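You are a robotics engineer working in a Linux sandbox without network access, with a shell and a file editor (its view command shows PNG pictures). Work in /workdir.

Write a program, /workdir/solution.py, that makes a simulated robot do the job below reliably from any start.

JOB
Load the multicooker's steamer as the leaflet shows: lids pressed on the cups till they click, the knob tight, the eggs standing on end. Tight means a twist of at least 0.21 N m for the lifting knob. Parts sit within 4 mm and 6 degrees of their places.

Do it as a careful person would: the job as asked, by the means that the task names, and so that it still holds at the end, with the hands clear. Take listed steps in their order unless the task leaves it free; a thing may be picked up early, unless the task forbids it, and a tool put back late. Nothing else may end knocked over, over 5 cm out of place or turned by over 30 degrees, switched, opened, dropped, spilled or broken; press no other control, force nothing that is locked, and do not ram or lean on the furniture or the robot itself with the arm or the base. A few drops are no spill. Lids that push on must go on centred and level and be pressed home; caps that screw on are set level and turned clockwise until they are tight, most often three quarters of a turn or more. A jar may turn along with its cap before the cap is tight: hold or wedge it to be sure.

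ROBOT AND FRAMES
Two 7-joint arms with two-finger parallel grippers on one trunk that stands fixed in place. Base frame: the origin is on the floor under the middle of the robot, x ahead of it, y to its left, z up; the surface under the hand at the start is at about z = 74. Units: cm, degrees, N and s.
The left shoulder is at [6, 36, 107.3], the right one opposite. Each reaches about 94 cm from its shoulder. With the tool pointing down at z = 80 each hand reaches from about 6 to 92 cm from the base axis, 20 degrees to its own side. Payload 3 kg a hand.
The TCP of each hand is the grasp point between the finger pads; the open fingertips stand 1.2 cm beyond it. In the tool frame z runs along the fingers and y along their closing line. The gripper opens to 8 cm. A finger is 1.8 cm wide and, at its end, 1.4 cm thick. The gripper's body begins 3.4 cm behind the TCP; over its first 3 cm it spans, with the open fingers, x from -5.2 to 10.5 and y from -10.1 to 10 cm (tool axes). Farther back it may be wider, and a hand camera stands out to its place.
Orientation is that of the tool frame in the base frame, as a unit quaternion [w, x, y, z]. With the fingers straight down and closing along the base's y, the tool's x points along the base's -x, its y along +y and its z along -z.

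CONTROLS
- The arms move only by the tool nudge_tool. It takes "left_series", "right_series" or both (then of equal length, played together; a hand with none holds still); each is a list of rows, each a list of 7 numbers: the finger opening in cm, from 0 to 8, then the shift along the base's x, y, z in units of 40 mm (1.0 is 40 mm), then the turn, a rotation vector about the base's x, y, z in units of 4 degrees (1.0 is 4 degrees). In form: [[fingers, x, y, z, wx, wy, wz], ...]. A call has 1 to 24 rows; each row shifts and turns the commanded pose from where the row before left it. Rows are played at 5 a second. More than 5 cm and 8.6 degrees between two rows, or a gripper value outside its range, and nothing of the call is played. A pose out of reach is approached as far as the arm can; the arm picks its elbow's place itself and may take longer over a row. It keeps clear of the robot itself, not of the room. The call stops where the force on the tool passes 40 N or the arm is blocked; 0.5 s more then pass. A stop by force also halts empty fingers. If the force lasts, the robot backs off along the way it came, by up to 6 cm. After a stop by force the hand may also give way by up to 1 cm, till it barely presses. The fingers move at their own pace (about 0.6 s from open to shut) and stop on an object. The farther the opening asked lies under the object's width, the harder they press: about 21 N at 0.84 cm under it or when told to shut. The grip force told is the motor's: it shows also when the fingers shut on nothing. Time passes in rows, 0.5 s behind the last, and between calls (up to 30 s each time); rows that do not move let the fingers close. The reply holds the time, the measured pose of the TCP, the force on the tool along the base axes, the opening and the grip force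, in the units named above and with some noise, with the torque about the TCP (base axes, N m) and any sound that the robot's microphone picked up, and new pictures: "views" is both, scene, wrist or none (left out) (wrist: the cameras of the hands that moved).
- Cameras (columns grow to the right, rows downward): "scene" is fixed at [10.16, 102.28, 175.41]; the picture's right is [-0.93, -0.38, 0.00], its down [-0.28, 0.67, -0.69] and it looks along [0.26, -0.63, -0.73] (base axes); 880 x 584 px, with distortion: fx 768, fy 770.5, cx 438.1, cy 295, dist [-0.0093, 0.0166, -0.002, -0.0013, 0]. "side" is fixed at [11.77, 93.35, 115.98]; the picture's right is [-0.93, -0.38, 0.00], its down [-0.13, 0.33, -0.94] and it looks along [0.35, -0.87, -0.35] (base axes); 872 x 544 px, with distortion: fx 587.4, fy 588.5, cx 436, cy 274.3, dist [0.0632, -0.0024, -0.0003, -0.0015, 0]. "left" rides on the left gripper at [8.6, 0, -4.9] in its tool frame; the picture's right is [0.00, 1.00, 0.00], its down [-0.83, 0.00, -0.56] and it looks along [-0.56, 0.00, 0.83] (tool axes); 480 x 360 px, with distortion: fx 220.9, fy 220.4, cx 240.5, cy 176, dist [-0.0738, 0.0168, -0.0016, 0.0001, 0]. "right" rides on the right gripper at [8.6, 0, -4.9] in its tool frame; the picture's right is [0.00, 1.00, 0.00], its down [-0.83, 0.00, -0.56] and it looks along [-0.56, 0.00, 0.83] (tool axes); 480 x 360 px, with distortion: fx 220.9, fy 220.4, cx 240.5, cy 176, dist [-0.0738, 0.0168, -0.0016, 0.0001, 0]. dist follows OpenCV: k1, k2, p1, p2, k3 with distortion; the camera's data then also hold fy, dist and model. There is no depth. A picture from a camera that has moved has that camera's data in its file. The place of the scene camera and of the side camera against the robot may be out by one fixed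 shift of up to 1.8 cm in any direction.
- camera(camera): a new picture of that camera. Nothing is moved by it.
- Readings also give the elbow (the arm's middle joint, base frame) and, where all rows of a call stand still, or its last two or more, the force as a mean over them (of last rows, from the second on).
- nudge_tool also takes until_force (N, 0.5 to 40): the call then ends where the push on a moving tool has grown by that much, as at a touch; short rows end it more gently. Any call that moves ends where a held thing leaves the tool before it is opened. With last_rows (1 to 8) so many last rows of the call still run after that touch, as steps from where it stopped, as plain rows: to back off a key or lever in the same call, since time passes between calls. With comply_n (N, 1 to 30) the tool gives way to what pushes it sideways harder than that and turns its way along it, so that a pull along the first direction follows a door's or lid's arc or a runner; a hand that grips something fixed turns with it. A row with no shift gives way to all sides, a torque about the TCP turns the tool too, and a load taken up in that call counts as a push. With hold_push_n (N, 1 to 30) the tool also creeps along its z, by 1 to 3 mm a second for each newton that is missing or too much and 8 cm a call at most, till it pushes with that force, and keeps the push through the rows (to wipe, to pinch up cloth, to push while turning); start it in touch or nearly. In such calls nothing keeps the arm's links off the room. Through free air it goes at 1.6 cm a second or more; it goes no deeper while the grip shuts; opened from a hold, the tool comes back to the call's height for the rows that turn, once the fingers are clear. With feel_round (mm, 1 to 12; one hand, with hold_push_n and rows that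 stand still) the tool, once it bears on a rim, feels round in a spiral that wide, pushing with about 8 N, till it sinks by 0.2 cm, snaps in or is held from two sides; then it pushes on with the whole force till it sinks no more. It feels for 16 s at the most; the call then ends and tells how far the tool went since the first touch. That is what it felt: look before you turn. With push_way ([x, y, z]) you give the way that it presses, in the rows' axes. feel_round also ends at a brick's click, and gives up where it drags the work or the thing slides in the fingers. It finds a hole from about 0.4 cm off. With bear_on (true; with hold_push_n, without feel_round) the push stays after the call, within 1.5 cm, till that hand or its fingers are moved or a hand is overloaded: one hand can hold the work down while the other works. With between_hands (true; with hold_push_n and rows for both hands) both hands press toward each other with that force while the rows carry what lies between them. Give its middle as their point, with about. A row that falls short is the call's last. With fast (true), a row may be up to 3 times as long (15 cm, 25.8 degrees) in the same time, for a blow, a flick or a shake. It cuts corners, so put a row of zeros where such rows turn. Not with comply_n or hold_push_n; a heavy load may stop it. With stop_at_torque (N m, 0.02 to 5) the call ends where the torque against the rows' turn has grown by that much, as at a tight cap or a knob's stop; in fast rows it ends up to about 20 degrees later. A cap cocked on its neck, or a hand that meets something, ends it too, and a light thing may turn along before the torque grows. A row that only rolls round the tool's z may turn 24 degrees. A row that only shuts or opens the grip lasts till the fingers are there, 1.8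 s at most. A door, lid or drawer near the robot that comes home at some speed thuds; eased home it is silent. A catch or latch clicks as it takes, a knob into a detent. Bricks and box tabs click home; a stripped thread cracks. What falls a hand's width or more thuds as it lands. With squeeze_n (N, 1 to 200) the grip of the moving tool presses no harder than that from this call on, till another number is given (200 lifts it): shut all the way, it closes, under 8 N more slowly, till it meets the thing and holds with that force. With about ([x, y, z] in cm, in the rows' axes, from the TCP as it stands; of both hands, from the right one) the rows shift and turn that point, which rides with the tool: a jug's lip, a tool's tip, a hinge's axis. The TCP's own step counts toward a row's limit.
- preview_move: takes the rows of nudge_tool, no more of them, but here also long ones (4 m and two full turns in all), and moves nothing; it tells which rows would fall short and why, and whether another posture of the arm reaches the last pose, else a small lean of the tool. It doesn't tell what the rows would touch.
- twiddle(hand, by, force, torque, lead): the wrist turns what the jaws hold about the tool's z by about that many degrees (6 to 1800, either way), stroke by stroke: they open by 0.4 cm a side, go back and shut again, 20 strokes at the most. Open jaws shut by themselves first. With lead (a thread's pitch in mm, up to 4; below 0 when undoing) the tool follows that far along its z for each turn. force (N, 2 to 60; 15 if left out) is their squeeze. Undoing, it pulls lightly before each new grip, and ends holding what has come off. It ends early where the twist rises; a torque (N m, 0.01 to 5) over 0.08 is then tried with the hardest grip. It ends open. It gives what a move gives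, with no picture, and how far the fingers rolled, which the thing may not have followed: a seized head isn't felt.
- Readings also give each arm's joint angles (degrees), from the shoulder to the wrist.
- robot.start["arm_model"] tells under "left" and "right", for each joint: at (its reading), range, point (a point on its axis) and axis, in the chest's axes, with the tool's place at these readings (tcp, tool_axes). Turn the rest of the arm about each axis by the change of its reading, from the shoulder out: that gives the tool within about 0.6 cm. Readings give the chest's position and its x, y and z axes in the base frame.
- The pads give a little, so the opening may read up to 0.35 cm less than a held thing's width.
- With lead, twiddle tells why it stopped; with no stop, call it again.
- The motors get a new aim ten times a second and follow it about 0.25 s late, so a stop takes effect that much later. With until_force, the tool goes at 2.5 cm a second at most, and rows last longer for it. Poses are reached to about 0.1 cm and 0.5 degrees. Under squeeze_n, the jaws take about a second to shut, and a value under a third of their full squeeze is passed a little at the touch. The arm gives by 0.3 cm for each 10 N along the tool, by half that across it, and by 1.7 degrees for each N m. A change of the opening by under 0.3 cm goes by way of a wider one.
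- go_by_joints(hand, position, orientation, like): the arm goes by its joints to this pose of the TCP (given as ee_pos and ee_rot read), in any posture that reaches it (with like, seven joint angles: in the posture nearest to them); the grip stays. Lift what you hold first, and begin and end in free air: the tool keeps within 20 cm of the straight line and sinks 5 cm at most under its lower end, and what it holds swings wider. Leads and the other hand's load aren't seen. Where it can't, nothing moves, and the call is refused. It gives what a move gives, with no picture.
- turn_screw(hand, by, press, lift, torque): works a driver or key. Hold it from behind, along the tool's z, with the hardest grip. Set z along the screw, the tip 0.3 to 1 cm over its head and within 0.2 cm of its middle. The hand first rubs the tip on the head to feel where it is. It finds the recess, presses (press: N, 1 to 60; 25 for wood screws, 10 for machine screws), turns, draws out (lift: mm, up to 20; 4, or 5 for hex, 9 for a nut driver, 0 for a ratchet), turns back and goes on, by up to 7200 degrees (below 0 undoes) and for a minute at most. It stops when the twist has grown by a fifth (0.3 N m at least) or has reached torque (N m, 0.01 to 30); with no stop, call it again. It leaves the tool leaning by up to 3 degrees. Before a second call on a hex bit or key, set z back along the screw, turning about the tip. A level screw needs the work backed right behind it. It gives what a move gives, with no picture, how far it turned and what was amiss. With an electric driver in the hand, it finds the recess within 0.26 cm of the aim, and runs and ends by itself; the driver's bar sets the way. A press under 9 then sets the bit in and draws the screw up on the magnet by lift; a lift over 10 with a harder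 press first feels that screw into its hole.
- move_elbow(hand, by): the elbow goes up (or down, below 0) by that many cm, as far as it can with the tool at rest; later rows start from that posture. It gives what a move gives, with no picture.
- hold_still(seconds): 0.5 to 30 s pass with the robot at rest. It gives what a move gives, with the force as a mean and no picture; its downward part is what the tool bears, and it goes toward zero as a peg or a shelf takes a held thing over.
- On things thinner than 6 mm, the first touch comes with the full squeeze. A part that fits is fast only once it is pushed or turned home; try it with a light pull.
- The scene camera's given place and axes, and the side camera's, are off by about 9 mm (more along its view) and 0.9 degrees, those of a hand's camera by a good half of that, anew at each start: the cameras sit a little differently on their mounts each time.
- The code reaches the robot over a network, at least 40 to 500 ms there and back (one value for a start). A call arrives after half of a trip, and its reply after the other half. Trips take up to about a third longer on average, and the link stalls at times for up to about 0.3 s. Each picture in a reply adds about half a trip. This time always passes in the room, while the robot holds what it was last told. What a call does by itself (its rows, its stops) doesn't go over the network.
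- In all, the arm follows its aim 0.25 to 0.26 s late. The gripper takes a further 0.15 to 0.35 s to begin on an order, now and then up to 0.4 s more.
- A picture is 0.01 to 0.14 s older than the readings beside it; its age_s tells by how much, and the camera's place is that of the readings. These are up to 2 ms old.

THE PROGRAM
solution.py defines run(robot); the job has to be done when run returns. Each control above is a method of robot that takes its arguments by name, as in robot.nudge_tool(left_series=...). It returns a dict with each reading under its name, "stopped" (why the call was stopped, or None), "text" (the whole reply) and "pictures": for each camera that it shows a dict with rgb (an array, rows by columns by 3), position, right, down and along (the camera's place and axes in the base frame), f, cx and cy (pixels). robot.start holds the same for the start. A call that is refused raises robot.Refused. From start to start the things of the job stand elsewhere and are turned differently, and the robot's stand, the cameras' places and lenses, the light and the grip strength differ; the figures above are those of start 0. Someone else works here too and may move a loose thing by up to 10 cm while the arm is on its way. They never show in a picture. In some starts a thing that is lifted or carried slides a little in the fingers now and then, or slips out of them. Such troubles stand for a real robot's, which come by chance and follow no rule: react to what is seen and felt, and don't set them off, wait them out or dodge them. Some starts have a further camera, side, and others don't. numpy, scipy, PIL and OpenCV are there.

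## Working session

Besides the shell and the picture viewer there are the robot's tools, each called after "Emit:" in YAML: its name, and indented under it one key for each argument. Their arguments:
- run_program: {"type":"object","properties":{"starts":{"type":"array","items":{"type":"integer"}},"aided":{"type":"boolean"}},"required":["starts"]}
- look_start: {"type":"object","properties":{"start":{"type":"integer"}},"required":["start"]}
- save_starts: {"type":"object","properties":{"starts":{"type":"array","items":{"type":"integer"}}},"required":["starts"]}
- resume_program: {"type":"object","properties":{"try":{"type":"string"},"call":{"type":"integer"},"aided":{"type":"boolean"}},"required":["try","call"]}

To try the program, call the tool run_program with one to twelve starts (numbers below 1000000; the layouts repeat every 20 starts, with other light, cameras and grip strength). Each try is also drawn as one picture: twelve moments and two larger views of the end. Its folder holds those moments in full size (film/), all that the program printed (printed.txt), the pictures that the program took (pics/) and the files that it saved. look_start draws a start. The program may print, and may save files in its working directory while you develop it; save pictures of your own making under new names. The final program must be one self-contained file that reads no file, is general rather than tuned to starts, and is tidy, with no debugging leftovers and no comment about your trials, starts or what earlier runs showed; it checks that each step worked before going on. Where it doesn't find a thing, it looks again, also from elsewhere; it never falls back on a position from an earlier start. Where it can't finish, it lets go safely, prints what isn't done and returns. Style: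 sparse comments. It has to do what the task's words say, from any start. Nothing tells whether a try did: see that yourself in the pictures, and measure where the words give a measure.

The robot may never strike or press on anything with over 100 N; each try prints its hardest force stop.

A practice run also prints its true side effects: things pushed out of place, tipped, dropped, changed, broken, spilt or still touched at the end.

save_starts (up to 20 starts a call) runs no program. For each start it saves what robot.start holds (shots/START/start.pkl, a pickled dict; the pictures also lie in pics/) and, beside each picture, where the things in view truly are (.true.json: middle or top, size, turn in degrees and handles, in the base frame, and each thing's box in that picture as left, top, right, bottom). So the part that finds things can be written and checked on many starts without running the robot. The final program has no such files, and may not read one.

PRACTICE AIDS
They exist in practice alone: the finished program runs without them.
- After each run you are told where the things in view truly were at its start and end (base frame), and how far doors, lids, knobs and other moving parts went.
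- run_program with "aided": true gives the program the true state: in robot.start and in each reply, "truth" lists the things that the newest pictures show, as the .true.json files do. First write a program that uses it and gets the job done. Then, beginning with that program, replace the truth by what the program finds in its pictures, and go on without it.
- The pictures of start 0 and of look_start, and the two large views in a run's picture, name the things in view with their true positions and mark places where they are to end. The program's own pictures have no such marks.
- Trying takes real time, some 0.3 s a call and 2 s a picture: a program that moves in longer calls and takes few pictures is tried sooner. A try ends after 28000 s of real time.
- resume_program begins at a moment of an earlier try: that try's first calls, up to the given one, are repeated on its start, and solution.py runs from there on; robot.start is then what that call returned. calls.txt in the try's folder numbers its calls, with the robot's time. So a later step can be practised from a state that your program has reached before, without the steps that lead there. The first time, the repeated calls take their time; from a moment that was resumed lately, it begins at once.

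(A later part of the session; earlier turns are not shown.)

Emit:
run_program:
  starts: [43,49,48,45,40,41,42,44,46,47,51,53]
  aided: true

```text
start 43: the program ran to its end; ended at 1054 s after 427 calls; force stops 0; side effects: none; picture: runs/024_start43/film.png
truly, at the start (base frame, cm): steamer base middle [47.0, 11.1, 79.7], turned 89.0 degrees; pudding cup middle [29.6, 19.1, 76.1], turned -41.0 degrees; pudding cup middle [29.9, 43.7, 76.1], turned 132.0 degrees; pudding cup middle [46.3, 27.9, 76.1], turned 156.0 degrees; pudding cup middle [32.6, 34.8, 76.1], turned -65.0 degrees; spacer sleeve middle [41.0, 44.8, 77.4], turned -139.0 degrees; egg rack middle [61.3, 39.1, 75.0], turned 175.0 degrees; brown egg middle [48.8, -5.2, 77.5], turned -90.0 degrees; brown egg middle [48.9, -12.0, 77.5], turned -90.0 degrees; brown egg middle [48.9, -18.8, 77.5], turned -90.0 degrees; brown egg middle [55.6, -5.2, 77.5], turned -90.0 degrees; brown egg middle [55.7, -12.0, 77.5], turned -90.0 degrees; brown egg middle [55.7, -18.8, 77.5], turned -90.0 degrees; cup lid middle [34.7, -6.8, 75.1], turned 90.0 degrees; cup lid middle [26.7, -14.9, 75.1], turned -103.0 degrees; cup lid middle [31.0, 3.1, 75.1], turned -2.0 degrees
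truly, at the end (base frame, cm): steamer base middle [54.1, 17.6, 79.7], turned 86.0 degrees; pudding cup middle [57.8, 13.5, 76.5], turned -145.0 degrees; pudding cup middle [49.9, 14.0, 76.5], turned 17.0 degrees; pudding cup middle [58.3, 21.3, 76.5], turned -158.0 degrees; pudding cup middle [50.4, 21.9, 76.5], turned -70.0 degrees; spacer sleeve middle [54.1, 17.6, 79.0], turned -154.0 degrees; egg rack middle [60.1, 34.6, 75.8], turned 169.0 degrees; brown egg middle [48.8, -5.2, 77.5], turned -90.0 degrees; brown egg middle [48.9, -12.0, 77.5], turned -90.0 degrees; brown egg middle [48.9, -18.8, 77.5], turned -90.0 degrees; brown egg middle [55.6, -5.2, 77.5], turned -90.0 degrees; brown egg middle [55.7, -12.0, 77.5], turned -90.0 degrees; brown egg middle [55.7, -18.8, 77.5], turned -90.0 degrees; cup lid middle [58.3, 21.3, 79.2], turned 155.0 degrees; cup lid middle [50.4, 21.9, 79.2], turned -37.0 degrees; cup lid middle [49.9, 14.0, 79.2], turned -75.0 degrees
Trying again: the lid slipped out of the fingers (forced).
Trying again: the lid slipped out of the fingers (forced).
Trying again: the rack slipped out of the fingers (forced).
Trying again: the fingers met something over the rack.
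Trying again: the fingers met something over the rack.
Trying again: the fingers met something over the rack.
Trying again: the fingers met something over the rack.
Trying again: the fingers met something over the rack.
Trying again: the fingers met something over the rack.
Trying again: the fingers met something over the rack.
Trying again: the fingers met something over the rack.
Trying again: the fingers met something over the rack.
Trying again: the fingers met something over the rack.
Trying again: the fingers met something over the rack.
Trying again: the fingers met something over the rack.
Trying again: the fingers met something over the rack.
Trying again: the fingers met something over the rack.
Trying again: the fingers met something over the rack.
Giving up: the rack could not be put in its place.
Not done: 1 rack(s) not in place, 6 egg(s) not in place, 1 knob(s) not in place, knob not tight.

start 49: the program ran to its end; ended at 2208 s after 581 calls; force stops 0; side effects: none; picture: runs/024_start49/film.png
truly, at the start (base frame, cm): steamer base middle [54.9, 0.0, 79.7], turned 78.0 degrees; pudding cup middle [38.1, 5.4, 76.1], turned 17.0 degrees; pudding cup middle [26.0, 21.6, 76.1], turned 93.0 degrees; pudding cup middle [34.2, 17.7, 76.1], turned -64.0 degrees; pudding cup middle [40.5, 41.8, 76.1], turned 81.0 degrees; spacer sleeve middle [29.7, 6.5, 77.4], turned -24.0 degrees; egg rack middle [52.6, 25.7, 75.0], turned 102.0 degrees; brown egg middle [53.2, -17.0, 77.5], turned -103.0 degrees; brown egg middle [51.7, -23.6, 77.5], turned -103.0 degrees; brown egg middle [50.1, -30.2, 77.5], turned -103.0 degrees; brown egg middle [59.9, -18.5, 77.5], turned -103.0 degrees; brown egg middle [58.3, -25.2, 77.5], turned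 -103.0 degrees; brown egg middle [44.4, -40.6, 76.8], turned -94.0 degrees; cup lid middle [36.0, -17.8, 75.1], turned -77.0 degrees; cup lid middle [27.4, -23.2, 75.1], turned -120.0 degrees; cup lid middle [31.8, -5.6, 75.1], turned -19.0 degrees
truly, at the end (base frame, cm): steamer base middle [54.8, 0.0, 79.7], turned 78.0 degrees; pudding cup middle [59.5, 3.1, 76.5], turned 6.0 degrees; pudding cup middle [50.1, -2.9, 76.5], turned 81.0 degrees; pudding cup middle [57.9, -4.6, 76.5], turned -65.0 degrees; pudding cup middle [51.8, 4.7, 76.5], turned 69.0 degrees; spacer sleeve middle [54.8, 0.1, 79.0], turned -15.0 degrees; egg rack middle [54.8, 0.0, 83.4], turned 78.0 degrees; brown egg middle [53.2, -17.0, 77.5], turned -103.0 degrees; brown egg middle [51.7, -23.6, 77.5], turned -103.0 degrees; brown egg middle [50.1, -30.2, 77.5], turned -103.0 degrees; brown egg middle [59.9, -18.5, 77.5], turned -103.0 degrees; brown egg middle [58.3, -25.2, 77.5], turned -103.0 degrees; brown egg middle [44.4, -40.6, 76.8], turned -94.0 degrees; cup lid middle [57.9, -4.6, 79.2], turned -149.0 degrees; cup lid middle [50.1, -2.9, 79.2], turned -162.0 degrees; cup lid middle [59.5, 3.1, 79.2], turned -8.0 degrees
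Trying again: the cup slipped out of the fingers (forced).
Trying again: the lid slipped out of the fingers (forced).
Trying again: the knob slipped out of the fingers (forced).
Trying again: the right arm fell short.
Trying again: the knob was not where it had been.
Trying again: the right arm fell short.
Trying again: the knob was not where it had been.
Trying again: the left arm fell short.
Trying again: the right arm fell short.
Trying again: the right arm fell short.
Trying again: the right arm fell short.
Trying again: the right arm fell short.
Trying again: the right arm fell short.
Trying again: the right arm fell short.
Trying again: the right arm fell short.
Giving up: the knob could not be put in its place.
Not done: 6 egg(s) not in place, 1 knob(s) not in place, knob not tight.

start 48: the program ran to its end; ended at 2669 s after 563 calls; force stops 0; side effects: none; picture: runs/024_start48/film.png
truly, at the start (base frame, cm): steamer base middle [54.7, 2.8, 79.7], turned 0.0 degrees; pudding cup middle [38.6, -4.6, 76.1], turned 162.0 degrees; pudding cup middle [30.7, 26.0, 76.1], turned -43.0 degrees; pudding cup middle [34.6, 35.1, 76.1], turned 94.0 degrees; pudding cup middle [41.0, 19.8, 76.1], turned 148.0 degrees; spacer sleeve middle [45.5, 48.3, 77.4], turned 124.0 degrees; egg rack middle [59.2, 33.2, 75.0], turned -159.0 degrees; brown egg middle [54.9, -13.4, 77.5], turned -116.0 degrees; brown egg middle [51.9, -19.5, 77.5], turned -116.0 degrees; brown egg middle [48.9, -25.6, 77.5], turned -116.0 degrees; brown egg middle [61.0, -16.4, 77.5], turned -116.0 degrees; brown egg middle [58.0, -22.5, 77.5], turned -116.0 degrees; brown egg middle [47.7, -38.3, 76.8], turned -11.0 degrees; cup lid middle [29.2, -5.3, 75.1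], turned 172.0 degrees; cup lid middle [28.9, -23.9, 75.1], turned -127.0 degrees; cup lid middle [34.6, -13.7, 75.1], turned -78.0 degrees
truly, at the end (base frame, cm): steamer base middle [54.7, 2.8, 79.7], turned 0.0 degrees; pudding cup middle [58.7, -1.1, 76.5], turned 163.0 degrees; pudding cup middle [50.7, -1.2, 76.5], turned -112.0 degrees; pudding cup middle [50.7, 6.8, 76.5], turned -166.0 degrees; pudding cup middle [58.6, 6.7, 76.5], turned 78.0 degrees; spacer sleeve middle [54.6, 2.8, 79.0], turned 57.0 degrees; egg rack middle [56.4, 15.5, 78.2], turned -171.0 degrees; brown egg middle [54.9, -13.4, 77.5], turned -116.0 degrees; brown egg middle [51.9, -19.5, 77.5], turned -116.0 degrees; brown egg middle [48.9, -25.6, 77.5], turned -116.0 degrees; brown egg middle [61.0, -16.4, 77.5], turned -116.0 degrees; brown egg middle [58.0, -22.5, 77.5], turned -116.0 degrees; brown egg middle [47.7, -38.3, 76.8], turned -11.0 degrees; cup lid middle [58.6, 6.7, 79.2], turned -177.0 degrees; cup lid middle [50.7, 6.8, 79.2], turned 174.0 degrees; cup lid middle [58.7, -1.1, 79.2], turned -78.0 degrees
Trying again: the lid slipped out of the fingers (forced).
Trying again: the sleeve slipped out of the fingers (forced).
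Trying again: the rack slipped out of the fingers (forced).
Giving up: the rack could not be put in its place.
Not done: 1 rack(s) not in place, 6 egg(s) not in place, 1 knob(s) not in place, knob not tight.

start 45: the program ran to its end; ended at 1200 s after 515 calls; force stops 0; side effects: none; picture: runs/024_start45/film.png
truly, at the start (base frame, cm): steamer base middle [48.5, 4.7, 79.7], turned -91.0 degrees; pudding cup middle [36.0, 30.1, 76.1], turned 168.0 degrees; pudding cup middle [28.0, 39.1, 76.1], turned 100.0 degrees; pudding cup middle [28.4, 12.9, 76.1], turned 49.0 degrees; pudding cup middle [29.5, 51.4, 76.1], turned -142.0 degrees; spacer sleeve middle [27.1, 27.0, 77.4], turned 93.0 degrees; egg rack middle [51.9, 41.6, 75.0], turned 104.0 degrees; brown egg middle [53.7, -11.5, 77.5], turned -91.0 degrees; brown egg middle [53.5, -18.3, 77.5], turned -91.0 degrees; brown egg middle [53.4, -25.1, 77.5], turned -91.0 degrees; brown egg middle [60.5, -11.6, 77.5], turned -91.0 degrees; brown egg middle [60.3, -18.4, 77.5], turned -91.0 degrees; brown egg middle [57.4, -36.4, 76.8], turned 58.0 degrees; cup lid middle [28.5, -3.1, 75.1], turned -99.0 degrees; cup lid middle [28.9, -20.6, 75.1], turned 95.0 degrees; cup lid middle [33.4, -11.6, 75.1], turned -75.0 degrees
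truly, at the end (base frame, cm): steamer base middle [48.5, 4.7, 79.7], turned -91.0 degrees; pudding cup middle [52.4, 0.7, 76.5], turned 105.0 degrees; pudding cup middle [44.5, 0.8, 76.5], turned -46.0 degrees; pudding cup middle [52.6, 8.6, 76.5], turned 28.0 degrees; pudding cup middle [44.6, 8.7, 76.5], turned 176.0 degrees; spacer sleeve middle [16.8, 9.4, 5.8], turned 5.0 degrees; egg rack middle [51.9, 41.6, 75.0], turned 104.0 degrees; brown egg middle [53.7, -11.5, 77.5], turned -91.0 degrees; brown egg middle [53.5, -18.3, 77.5], turned -91.0 degrees; brown egg middle [53.4, -25.1, 77.5], turned -91.0 degrees; brown egg middle [60.5, -11.6, 77.5], turned -91.0 degrees; brown egg middle [60.3, -18.4, 77.5], turned -91.0 degrees; brown egg middle [57.4, -36.4, 76.8], turned 58.0 degrees; cup lid middle [52.6, 8.6, 79.2], turned -100.0 degrees; cup lid middle [44.5, 0.8, 79.2], turned 62.0 degrees; cup lid middle [52.4, 0.7, 79.2], turned -124.0 degrees
Trying again: the lid slipped out of the fingers (forced).
Trying again: the sleeve slipped out of the fingers (forced).
Trying again: the right arm fell short.
Trying again: the right arm fell short.
Trying again: the right arm fell short.
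Trying again: the right arm fell short.
Trying again: the right arm fell short.
Trying again: the right arm fell short.
Trying again: the right arm fell short.
Trying again: the right arm fell short.
Trying again: the right arm fell short.
Trying again: the right arm fell short.
Trying again: the right arm fell short.
Trying again: the right arm fell short.
Trying again: the right arm fell short.
Trying again: the right arm fell short.
Trying again: the right arm fell short.
Giving up: the sleeve could not be put in its place.
Not done: 1 rack(s) not in place, 6 egg(s) not in place, 1 sleeve(s) not in place, 1 knob(s) not in place, knob not tight.

start 40: the program ran to its end; ended at 1366 s after 531 calls; force stops 0; side effects: st sleeve on the floor; picture: runs/024_start40/film.png
truly, at the start (base frame, cm): steamer base middle [49.8, 4.1, 79.7], turned -41.0 degrees; pudding cup middle [29.7, 19.4, 76.1], turned 39.0 degrees; pudding cup middle [35.5, 52.2, 76.1], turned -6.0 degrees; pudding cup middle [32.2, 40.8, 76.1], turned 28.0 degrees; pudding cup middle [37.1, 30.2, 76.1], turned -125.0 degrees; spacer sleeve middle [54.5, 47.1, 77.4], turned 78.0 degrees; egg rack middle [52.5, 33.6, 75.0], turned -91.0 degrees; brown egg middle [45.6, -18.7, 77.5], turned -91.0 degrees; brown egg middle [45.5, -25.5, 77.5], turned -91.0 degrees; brown egg middle [45.4, -32.3, 77.5], turned -91.0 degrees; brown egg middle [52.4, -18.8, 77.5], turned -91.0 degrees; brown egg middle [52.3, -25.6, 77.5], turned -91.0 degrees; brown egg middle [52.2, -32.4, 77.5], turned -91.0 degrees; cup lid middle [26.5, -12.5, 75.1], turned -19.0 degrees; cup lid middle [28.9, -22.5, 75.1], turned -120.0 degrees; cup lid middle [29.5, 4.5, 75.1], turned 147.0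 degrees
truly, at the end (base frame, cm): steamer base middle [49.8, 4.1, 79.7], turned -41.0 degrees; pudding cup middle [55.3, 4.4, 76.5], turned 66.0 degrees; pudding cup middle [49.5, 9.6, 76.5], turned -79.0 degrees; pudding cup middle [44.2, 3.7, 76.5], turned -111.0 degrees; pudding cup middle [50.1, -1.5, 76.5], turned 102.0 degrees; spacer sleeve middle [8.9, 39.2, 1.3], turned -82.0 degrees; egg rack middle [52.5, 33.6, 75.0], turned -91.0 degrees; brown egg middle [45.6, -18.7, 77.5], turned -91.0 degrees; brown egg middle [45.5, -25.5, 77.5], turned -91.0 degrees; brown egg middle [45.4, -32.3, 77.5], turned -91.0 degrees; brown egg middle [52.4, -18.8, 77.5], turned -91.0 degrees; brown egg middle [52.3, -25.6, 77.5], turned -91.0 degrees; brown egg middle [52.2, -32.4, 77.5], turned -91.0 degrees; cup lid middle [50.1, -1.5, 79.2], turned -1.0 degrees; cup lid middle [44.2, 3.7, 79.2], turned -71.0 degrees; cup lid middle [55.3, 4.4, 79.2], turned -171.0 degrees
Trying again: the cup is not between the fingers.
Trying again: the cup slipped out of the fingers (forced).
Trying again: the lid slipped out of the fingers (forced).
Trying again: the lid slipped out of the fingers (forced).
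Trying again: the sleeve slipped out of the fingers (forced).
Trying again: the right arm fell short.
Trying again: the right arm fell short.
Trying again: the right arm fell short.
Trying again: the right arm fell short.
Trying again: the right arm fell short.
Trying again: the right arm fell short.
Trying again: the right arm fell short.
Trying again: the right arm fell short.
Trying again: the right arm fell short.
Trying again: the right arm fell short.
Trying again: the right arm fell short.
Trying again: the right arm fell short.
Trying again: the right arm fell short.
Trying again: the right arm fell short.
Trying again: the right arm fell short.
Giving up: the sleeve could not be put in its place.
Not done: 1 rack(s) not in place, 6 egg(s) not in place, 1 sleeve(s) not in place, 1 knob(s) not in place, knob not tight.

start 41: the program ran to its end; ended at 1346 s after 462 calls; force stops 0; side effects: st egg0 broken; picture: runs/024_start41/film.png
truly, at the start (base frame, cm): steamer base middle [51.7, 8.8, 79.7], turned -85.0 degrees; pudding cup middle [35.9, 18.8, 76.1], turned 156.0 degrees; pudding cup middle [35.7, 53.8, 76.1], turned 92.0 degrees; pudding cup middle [35.6, 35.5, 76.1], turned 29.0 degrees; pudding cup middle [37.7, 44.7, 76.1], turned -102.0 degrees; spacer sleeve middle [25.9, 34.1, 77.4], turned -28.0 degrees; egg rack middle [55.4, 35.4, 75.0], turned 139.0 degrees; brown egg middle [52.2, -7.8, 77.5], turned -102.0 degrees; brown egg middle [50.9, -14.5, 77.5], turned -102.0 degrees; brown egg middle [49.5, -21.2, 77.5], turned -102.0 degrees; brown egg middle [58.9, -9.2, 77.5], turned -102.0 degrees; brown egg middle [57.5, -15.9, 77.5], turned -102.0 degrees; brown egg middle [56.2, -22.5, 77.5], turned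 -102.0 degrees; cup lid middle [29.9, -6.7, 75.1], turned -103.0 degrees; cup lid middle [29.3, -18.4, 75.1], turned -109.0 degrees; cup lid middle [33.6, 5.7, 75.1], turned 4.0 degrees
truly, at the end (base frame, cm): steamer base middle [51.7, 8.8, 79.7], turned -85.0 degrees; pudding cup middle [56.1, 5.2, 76.5], turned 142.0 degrees; pudding cup middle [47.4, 12.4, 76.5], turned 67.0 degrees; pudding cup middle [48.1, 4.5, 76.5], turned -46.0 degrees; pudding cup middle [55.3, 13.1, 76.5], turned 114.0 degrees; spacer sleeve middle [51.7, 8.7, 79.0], turned -60.0 degrees; egg rack middle [51.8, 8.8, 83.4], turned 95.0 degrees; brown egg middle [-855.0, 705.0, -5997.2], turned -107.0 degrees; brown egg middle [57.4, 6.2, 84.2], turned -86.0 degrees; brown egg middle [46.1, 11.4, 84.2], turned -116.0 degrees; brown egg middle [56.8, 12.4, 84.2], turned -116.0 degrees; brown egg middle [51.2, 15.0, 84.2], turned -6.0 degrees; brown egg middle [52.3, 2.6, 84.2], turned -56.0 degrees; cup lid middle [55.3, 13.1, 79.2], turned -50.0 degrees; cup lid middle [47.4, 12.4, 79.2], turned -104.0 degrees; cup lid middle [56.1, 5.2, 79.2], turned -2.0 degrees
Trying again: the lid slipped out of the fingers (forced).
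Trying again: the lid slipped out of the fingers (forced).
Trying again: the sleeve slipped out of the fingers (forced).
Trying again: the egg slipped out of the fingers (forced).
Giving up: the egg could not be put in its place.
Not done: 1 egg(s) not in place, egg broken.

start 42: the program ran to its end; ended at 1652 s after 485 calls; force stops 0; side effects: none; picture: runs/024_start42/film.png
truly, at the start (base frame, cm): steamer base middle [49.6, 5.9, 79.7], turned -90.0 degrees; pudding cup middle [40.8, 47.6, 76.1], turned 49.0 degrees; pudding cup middle [31.9, 32.6, 76.1], turned 89.0 degrees; pudding cup middle [33.5, 7.9, 76.1], turned 120.0 degrees; pudding cup middle [33.0, 20.3, 76.1], turned -86.0 degrees; spacer sleeve middle [52.0, 19.3, 77.4], turned 33.0 degrees; egg rack middle [57.5, 38.9, 75.0], turned 81.0 degrees; brown egg middle [52.9, -17.7, 77.5], turned -59.0 degrees; brown egg middle [56.3, -23.5, 77.5], turned -59.0 degrees; brown egg middle [59.8, -29.4, 77.5], turned -59.0 degrees; brown egg middle [58.7, -14.2, 77.5], turned -59.0 degrees; brown egg middle [62.2, -20.1, 77.5], turned -59.0 degrees; brown egg middle [65.7, -25.9, 77.5], turned -59.0 degrees; cup lid middle [29.3, -3.8, 75.1], turned -139.0 degrees; cup lid middle [32.3, -16.2, 75.1], turned -72.0 degrees; cup lid middle [40.7, -9.5, 75.1], turned 0.0 degrees
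truly, at the end (base frame, cm): steamer base middle [49.6, 6.0, 79.7], turned -90.0 degrees; pudding cup middle [45.7, 9.9, 76.5], turned 19.0 degrees; pudding cup middle [45.6, 2.1, 76.5], turned 10.0 degrees; pudding cup middle [53.6, 9.8, 76.5], turned 130.0 degrees; pudding cup middle [53.5, 2.0, 76.5], turned -137.0 degrees; spacer sleeve middle [49.5, 6.0, 79.0], turned 28.0 degrees; egg rack middle [49.6, 6.0, 83.4], turned 30.0 degrees; brown egg middle [49.6, 12.2, 84.2], turned 80.0 degrees; brown egg middle [44.3, 9.1, 84.2], turned -39.0 degrees; brown egg middle [49.6, -0.2, 84.2], turned -20.0 degrees; brown egg middle [55.0, 9.1, 84.2], turned -69.0 degrees; brown egg middle [55.0, 2.9, 84.2], turned -180.0 degrees; brown egg middle [44.2, 2.9, 84.2], turned -49.0 degrees; cup lid middle [53.5, 2.0, 79.2], turned -139.0 degrees; cup lid middle [45.6, 2.1, 79.2], turned -90.0 degrees; cup lid middle [53.6, 9.8, 79.2], turned 20.0 degrees
Trying again: the lid slipped out of the fingers (forced).
Trying again: the lid slipped out of the fingers (forced).
Trying again: the sleeve slipped out of the fingers (forced).
Trying again: the knob slipped out of the fingers (forced).
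The steamer is loaded.

start 44: the program ran to its end; ended at 1460 s after 466 calls; force stops 0; side effects: none; picture: runs/024_start44/film.png
truly, at the start (base frame, cm): steamer base middle [62.6, 9.9, 79.7], turned -155.0 degrees; pudding cup middle [35.7, 17.1, 76.1], turned -151.0 degrees; pudding cup middle [48.8, 29.1, 76.1], turned -145.0 degrees; pudding cup middle [45.2, 17.8, 76.1], turned 61.0 degrees; pudding cup middle [45.0, 48.3, 76.1], turned -118.0 degrees; spacer sleeve middle [42.9, 6.5, 77.4], turned 79.0 degrees; egg rack middle [72.1, 41.1, 75.0], turned 30.0 degrees; brown egg middle [60.2, -11.8, 77.5], turned -82.0 degrees; brown egg middle [61.2, -18.5, 77.5], turned -82.0 degrees; brown egg middle [62.1, -25.3, 77.5], turned -82.0 degrees; brown egg middle [66.9, -10.9, 77.5], turned -82.0 degrees; brown egg middle [67.9, -17.6, 77.5], turned -82.0 degrees; brown egg middle [47.6, -40.3, 76.8], turned -110.0 degrees; cup lid middle [39.3, -13.0, 75.1], turned -101.0 degrees; cup lid middle [38.8, -23.5, 75.1], turned -114.0 degrees; cup lid middle [50.1, -11.0, 75.1], turned 55.0 degrees
truly, at the end (base frame, cm): steamer base middle [62.6, 9.9, 79.7], turned -155.0 degrees; pudding cup middle [60.8, 4.6, 76.5], turned 154.0 degrees; pudding cup middle [67.9, 8.0, 76.5], turned -170.0 degrees; pudding cup middle [64.6, 15.1, 76.5], turned -10.0 degrees; pudding cup middle [57.3, 11.7, 76.5], turned 176.0 degrees; spacer sleeve middle [62.6, 9.9, 79.0], turned 80.0 degrees; egg rack middle [62.6, 9.9, 83.4], turned 25.0 degrees; brown egg middle [68.2, 12.5, 84.2], turned -47.0 degrees; brown egg middle [57.6, 13.4, 84.2], turned -34.0 degrees; brown egg middle [62.1, 3.7, 84.2], turned -47.0 degrees; brown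 egg middle [63.2, 16.0, 84.2], turned -97.0 degrees; brown egg middle [67.7, 6.3, 84.2], turned -167.0 degrees; brown egg middle [57.0, 7.3, 84.2], turned -86.0 degrees; cup lid middle [64.6, 15.1, 79.2], turned 20.0 degrees; cup lid middle [57.3, 11.7, 79.2], turned -129.0 degrees; cup lid middle [67.9, 8.0, 79.2], turned 50.0 degrees
Trying again: the cup slipped out of the fingers (forced).
Trying again: the lid slipped out of the fingers (forced).
Trying again: the rack slipped out of the fingers (forced).
Trying again: the knob slipped out of the fingers (forced).
The steamer is loaded.

start 46: the program ran to its end; ended at 1602 s after 474 calls; force stops 0; side effects: st egg1 broken; picture: runs/024_start46/film.png
truly, at the start (base frame, cm): steamer base middle [60.2, 15.7, 79.7], turned -129.0 degrees; pudding cup middle [45.6, 33.3, 76.1], turned -94.0 degrees; pudding cup middle [37.2, 27.4, 76.1], turned 76.0 degrees; pudding cup middle [41.8, 14.9, 76.1], turned 55.0 degrees; pudding cup middle [37.3, 49.8, 76.1], turned -88.0 degrees; spacer sleeve middle [48.2, 45.0, 77.4], turned -113.0 degrees; egg rack middle [62.7, 45.0, 75.0], turned 13.0 degrees; brown egg middle [57.9, -9.2, 77.5], turned -90.0 degrees; brown egg middle [57.9, -16.0, 77.5], turned -90.0 degrees; brown egg middle [57.9, -22.8, 77.5], turned -90.0 degrees; brown egg middle [64.7, -9.2, 77.5], turned -90.0 degrees; brown egg middle [64.7, -16.0, 77.5], turned -90.0 degrees; brown egg middle [76.8, -26.2, 76.8], turned -111.0 degrees; cup lid middle [48.2, -6.4, 75.1], turned -110.0 degrees; cup lid middle [38.0, -11.8, 75.1], turned -63.0 degrees; cup lid middle [34.9, -1.5, 75.1], turned -102.0 degrees
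truly, at the end (base frame, cm): steamer base middle [60.0, 15.6, 79.7], turned -128.0 degrees; pudding cup middle [60.6, 10.1, 76.5], turned 170.0 degrees; pudding cup middle [59.3, 21.2, 76.5], turned 61.0 degrees; pudding cup middle [65.5, 16.3, 76.5], turned 76.0 degrees; pudding cup middle [54.4, 15.0, 76.5], turned -127.0 degrees; spacer sleeve middle [60.0, 15.7, 79.0], turned -74.0 degrees; egg rack middle [59.9, 15.6, 83.4], turned -9.0 degrees; brown egg middle [63.8, 20.5, 84.2], turned -18.0 degrees; brown egg middle [-845.3, 804.7, -5997.2], turned -87.0 degrees; brown egg middle [62.2, 9.8, 84.2], turned -29.0 degrees; brown egg middle [57.7, 21.4, 84.2], turned -42.0 degrees; brown egg middle [66.1, 14.7, 84.2], turned -49.0 degrees; brown egg middle [53.8, 16.6, 84.2], turned -110.0 degrees; cup lid middle [65.5, 16.3, 79.2], turned -58.0 degrees; cup lid middle [59.3, 21.2, 79.2], turned -42.0 degrees; cup lid middle [60.6, 10.1, 79.2], turned -101.0 degrees
Trying again: the lid slipped out of the fingers (forced).
Trying again: the lid slipped out of the fingers (forced).
Trying again: the sleeve slipped out of the fingers (forced).
Trying again: the egg does not sit right.
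Trying again: the egg slipped out of the fingers (forced).
Giving up: the egg could not be put in its place.
Not done: 1 egg(s) not in place, egg broken.

start 47: the program ran to its end; ended at 1241 s after 407 calls; force stops 0; side effects: st egg2 broken; picture: runs/024_start47/film.png
truly, at the start (base frame, cm): steamer base middle [57.6, 18.2, 79.7], turned 175.0 degrees; pudding cup middle [33.0, 37.3, 76.1], turned 94.0 degrees; pudding cup middle [34.3, 47.0, 76.1], turned -176.0 degrees; pudding cup middle [32.8, 12.4, 76.1], turned -115.0 degrees; pudding cup middle [42.1, 15.5, 76.1], turned 131.0 degrees; spacer sleeve middle [39.2, 34.9, 77.4], turned 110.0 degrees; egg rack middle [55.3, 44.1, 75.0], turned -113.0 degrees; brown egg middle [51.4, -14.5, 77.5], turned -70.0 degrees; brown egg middle [53.7, -20.9, 77.5], turned -70.0 degrees; brown egg middle [56.1, -27.2, 77.5], turned -70.0 degrees; brown egg middle [57.8, -12.1, 77.5], turned -70.0 degrees; brown egg middle [60.1, -18.5, 77.5], turned -70.0 degrees; brown egg middle [62.5, -24.9, 77.5], turned -70.0 degrees; cup lid middle [30.0, -7.1, 75.1], turned -54.0 degrees; cup lid middle [31.9, -19.2, 75.1], turned -69.0 degrees; cup lid middle [39.1, 3.5, 75.1], turned 128.0 degrees
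truly, at the end (base frame, cm): steamer base middle [57.6, 18.2, 79.7], turned 175.0 degrees; pudding cup middle [53.2, 14.7, 76.5], turned -11.0 degrees; pudding cup middle [54.1, 22.6, 76.5], turned 149.0 degrees; pudding cup middle [61.2, 14.0, 76.5], turned -123.0 degrees; pudding cup middle [61.8, 21.9, 76.5], turned 176.0 degrees; spacer sleeve middle [57.6, 18.2, 79.0], turned 106.0 degrees; egg rack middle [57.5, 18.2, 83.4], turned -125.0 degrees; brown egg middle [54.9, 23.8, 84.2], turned -44.0 degrees; brown egg middle [63.7, 17.6, 84.2], turned -75.0 degrees; brown egg middle [-850.0, 905.0, -5997.2], turned -60.0 degrees; brown egg middle [61.1, 23.3, 84.2], turned 65.0 degrees; brown egg middle [51.4, 18.7, 84.2], turned 15.0 degrees; brown egg middle [60.1, 12.6, 84.2], turned -5.0 degrees; cup lid middle [61.2, 14.0, 79.2], turned -9.0 degrees; cup lid middle [53.2, 14.7, 79.2], turned 6.0 degrees; cup lid middle [61.8, 21.9, 79.2], turned -106.0 degrees
Trying again: the lid slipped out of the fingers (forced).
Trying again: the knob slipped out of the fingers (forced).
Trying again: the egg slipped out of the fingers (forced).
Giving up: the egg could not be put in its place.
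Not done: 1 egg(s) not in place, egg broken.

start 51: the program ran to its end; ended at 1545 s after 482 calls; force stops 0; side effects: none; picture: runs/024_start51/film.png
truly, at the start (base frame, cm): steamer base middle [52.2, 5.5, 79.7], turned 142.0 degrees; pudding cup middle [24.7, 18.3, 76.1], turned 74.0 degrees; pudding cup middle [28.0, 34.7, 76.1], turned 17.0 degrees; pudding cup middle [32.9, 13.4, 76.1], turned 10.0 degrees; pudding cup middle [35.9, 51.7, 76.1], turned 21.0 degrees; spacer sleeve middle [45.6, 42.2, 77.4], turned -76.0 degrees; egg rack middle [63.1, 31.3, 75.0], turned 12.0 degrees; brown egg middle [47.9, -14.2, 77.5], turned -90.0 degrees; brown egg middle [47.9, -21.0, 77.5], turned -90.0 degrees; brown egg middle [47.9, -27.8, 77.5], turned -90.0 degrees; brown egg middle [54.7, -14.2, 77.5], turned -90.0 degrees; brown egg middle [54.7, -21.0, 77.5], turned -90.0 degrees; brown egg middle [44.6, -34.6, 76.8], turned 167.0 degrees; cup lid middle [36.9, -13.1, 75.1], turned -97.0 degrees; cup lid middle [27.0, -20.0, 75.1], turned -69.0 degrees; cup lid middle [34.2, 5.2, 75.1], turned -110.0 degrees
truly, at the end (base frame, cm): steamer base middle [51.9, 5.8, 79.7], turned 140.0 degrees; pudding cup middle [46.3, 5.1, 76.5], turned 100.0 degrees; pudding cup middle [51.3, 11.3, 76.5], turned 79.0 degrees; pudding cup middle [57.4, 6.3, 76.5], turned 40.0 degrees; pudding cup middle [52.4, 0.3, 76.5], turned -94.0 degrees; spacer sleeve middle [51.9, 5.7, 79.0], turned -113.0 degrees; egg rack middle [51.9, 5.7, 83.4], turned -37.0 degrees; brown egg middle [52.7, 11.9, 84.2], turned -59.0 degrees; brown egg middle [46.9, 9.5, 84.2], turned 12.0 degrees; brown egg middle [51.1, -0.4, 84.2], turned -48.0 degrees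; brown egg middle [57.6, 8.1, 84.2], turned -87.0 degrees; brown egg middle [56.8, 2.0, 84.2], turned -169.0 degrees; brown egg middle [46.1, 3.4, 84.2], turned 129.0 degrees; cup lid middle [52.4, 0.3, 79.2], turned -65.0 degrees; cup lid middle [46.3, 5.1, 79.2], turned -17.0 degrees; cup lid middle [57.4, 6.3, 79.2], turned -99.0 degrees
Trying again: the cup slipped out of the fingers (forced).
Trying again: the lid slipped out of the fingers (forced).
The steamer is loaded.

start 53: the program ran to its end; ended at 2136 s after 654 calls; force stops 0; side effects: st egg4 broken; picture: runs/024_start53/film.png
truly, at the start (base frame, cm): steamer base middle [33.5, -7.4, 79.7], turned -93.0 degrees; pudding cup middle [31.8, 11.9, 76.1], turned -87.0 degrees; pudding cup middle [42.8, 38.9, 76.1], turned -9.0 degrees; pudding cup middle [24.6, 23.5, 76.1], turned -7.0 degrees; pudding cup middle [34.9, 20.6, 76.1], turned -128.0 degrees; spacer sleeve middle [24.8, 6.4, 77.4], turned 110.0 degrees; egg rack middle [57.7, 18.8, 75.0], turned -172.0 degrees; brown egg middle [50.5, -12.8, 77.5], turned -69.0 degrees; brown egg middle [52.9, -19.2, 77.5], turned -69.0 degrees; brown egg middle [55.2, -25.6, 77.5], turned -69.0 degrees; brown egg middle [56.8, -10.5, 77.5], turned -69.0 degrees; brown egg middle [59.2, -16.8, 77.5], turned -69.0 degrees; brown egg middle [61.6, -23.2, 77.5], turned -69.0 degrees; cup lid middle [27.3, -22.1, 75.1], turned -77.0 degrees; cup lid middle [27.0, -32.9, 75.1], turned -90.0 degrees; cup lid middle [39.1, -22.6, 75.1], turned -146.0 degrees
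truly, at the end (base frame, cm): steamer base middle [33.5, -7.5, 79.7], turned -93.0 degrees; pudding cup middle [37.6, -3.8, 76.5], turned -83.0 degrees; pudding cup middle [29.3, -11.2, 76.5], turned -133.0 degrees; pudding cup middle [29.8, -3.4, 76.5], turned 40.0 degrees; pudding cup middle [37.1, -11.6, 76.5], turned -151.0 degrees; spacer sleeve middle [33.5, -7.5, 79.0], turned 95.0 degrees; egg rack middle [33.5, -7.5, 83.4], turned 147.0 degrees; brown egg middle [33.9, -1.3, 84.2], turned -88.0 degrees; brown egg middle [38.7, -10.9, 84.2], turned -96.0 degrees; brown egg middle [28.3, -4.1, 84.2], turned -94.0 degrees; brown egg middle [39.0, -4.7, 84.2], turned -73.0 degrees; brown egg middle [-855.4, 1089.7, -5997.2], turned -108.0 degrees; brown egg middle [33.2, -13.7, 84.2], turned -28.0 degrees; cup lid middle [37.1, -11.6, 79.2], turned -71.0 degrees; cup lid middle [29.3, -11.2, 79.2], turned -132.0 degrees; cup lid middle [37.6, -3.8, 79.2], turned -140.0 degrees
Trying again: the cup is not between the fingers.
Trying again: the sleeve slipped out of the fingers (forced).
Trying again: the knob slipped out of the fingers (forced).
Trying again: the egg does not sit right.
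Trying again: the egg does not sit right.
Trying again: the egg does not sit right.
Trying again: the egg does not sit right.
Trying again: the egg slipped out of the fingers (forced).
Giving up: the egg could not be put in its place.
Not done: 1 egg(s) not in place, egg broken.
```

```bash
cd /workdir && ls && ls runs | tail -30 && wc -l src/*.py
```

```text
__pycache__
build.sh
data
dev
final.py
pics
runs
shots
solution.py
src
src_019
src_022
start0
summ.py
view
021_start13
021_start15
022_start10
022_start12
022_start13
022_start15
023_start20
023_start21
023_start22
023_start23
023_start24
023_start25
023_start26
023_start27
023_start28
023_start29
023_start34
023_start36
024_start40
024_start41
024_start42
024_start43
024_start44
024_start45
024_start46
024_start47
024_start48
024_start49
024_start51
024_start53
   55 src/a_head.py
  438 src/b_vision.py
  223 src/c_motion.py
  852 src/d_job.py
 1568 total
```

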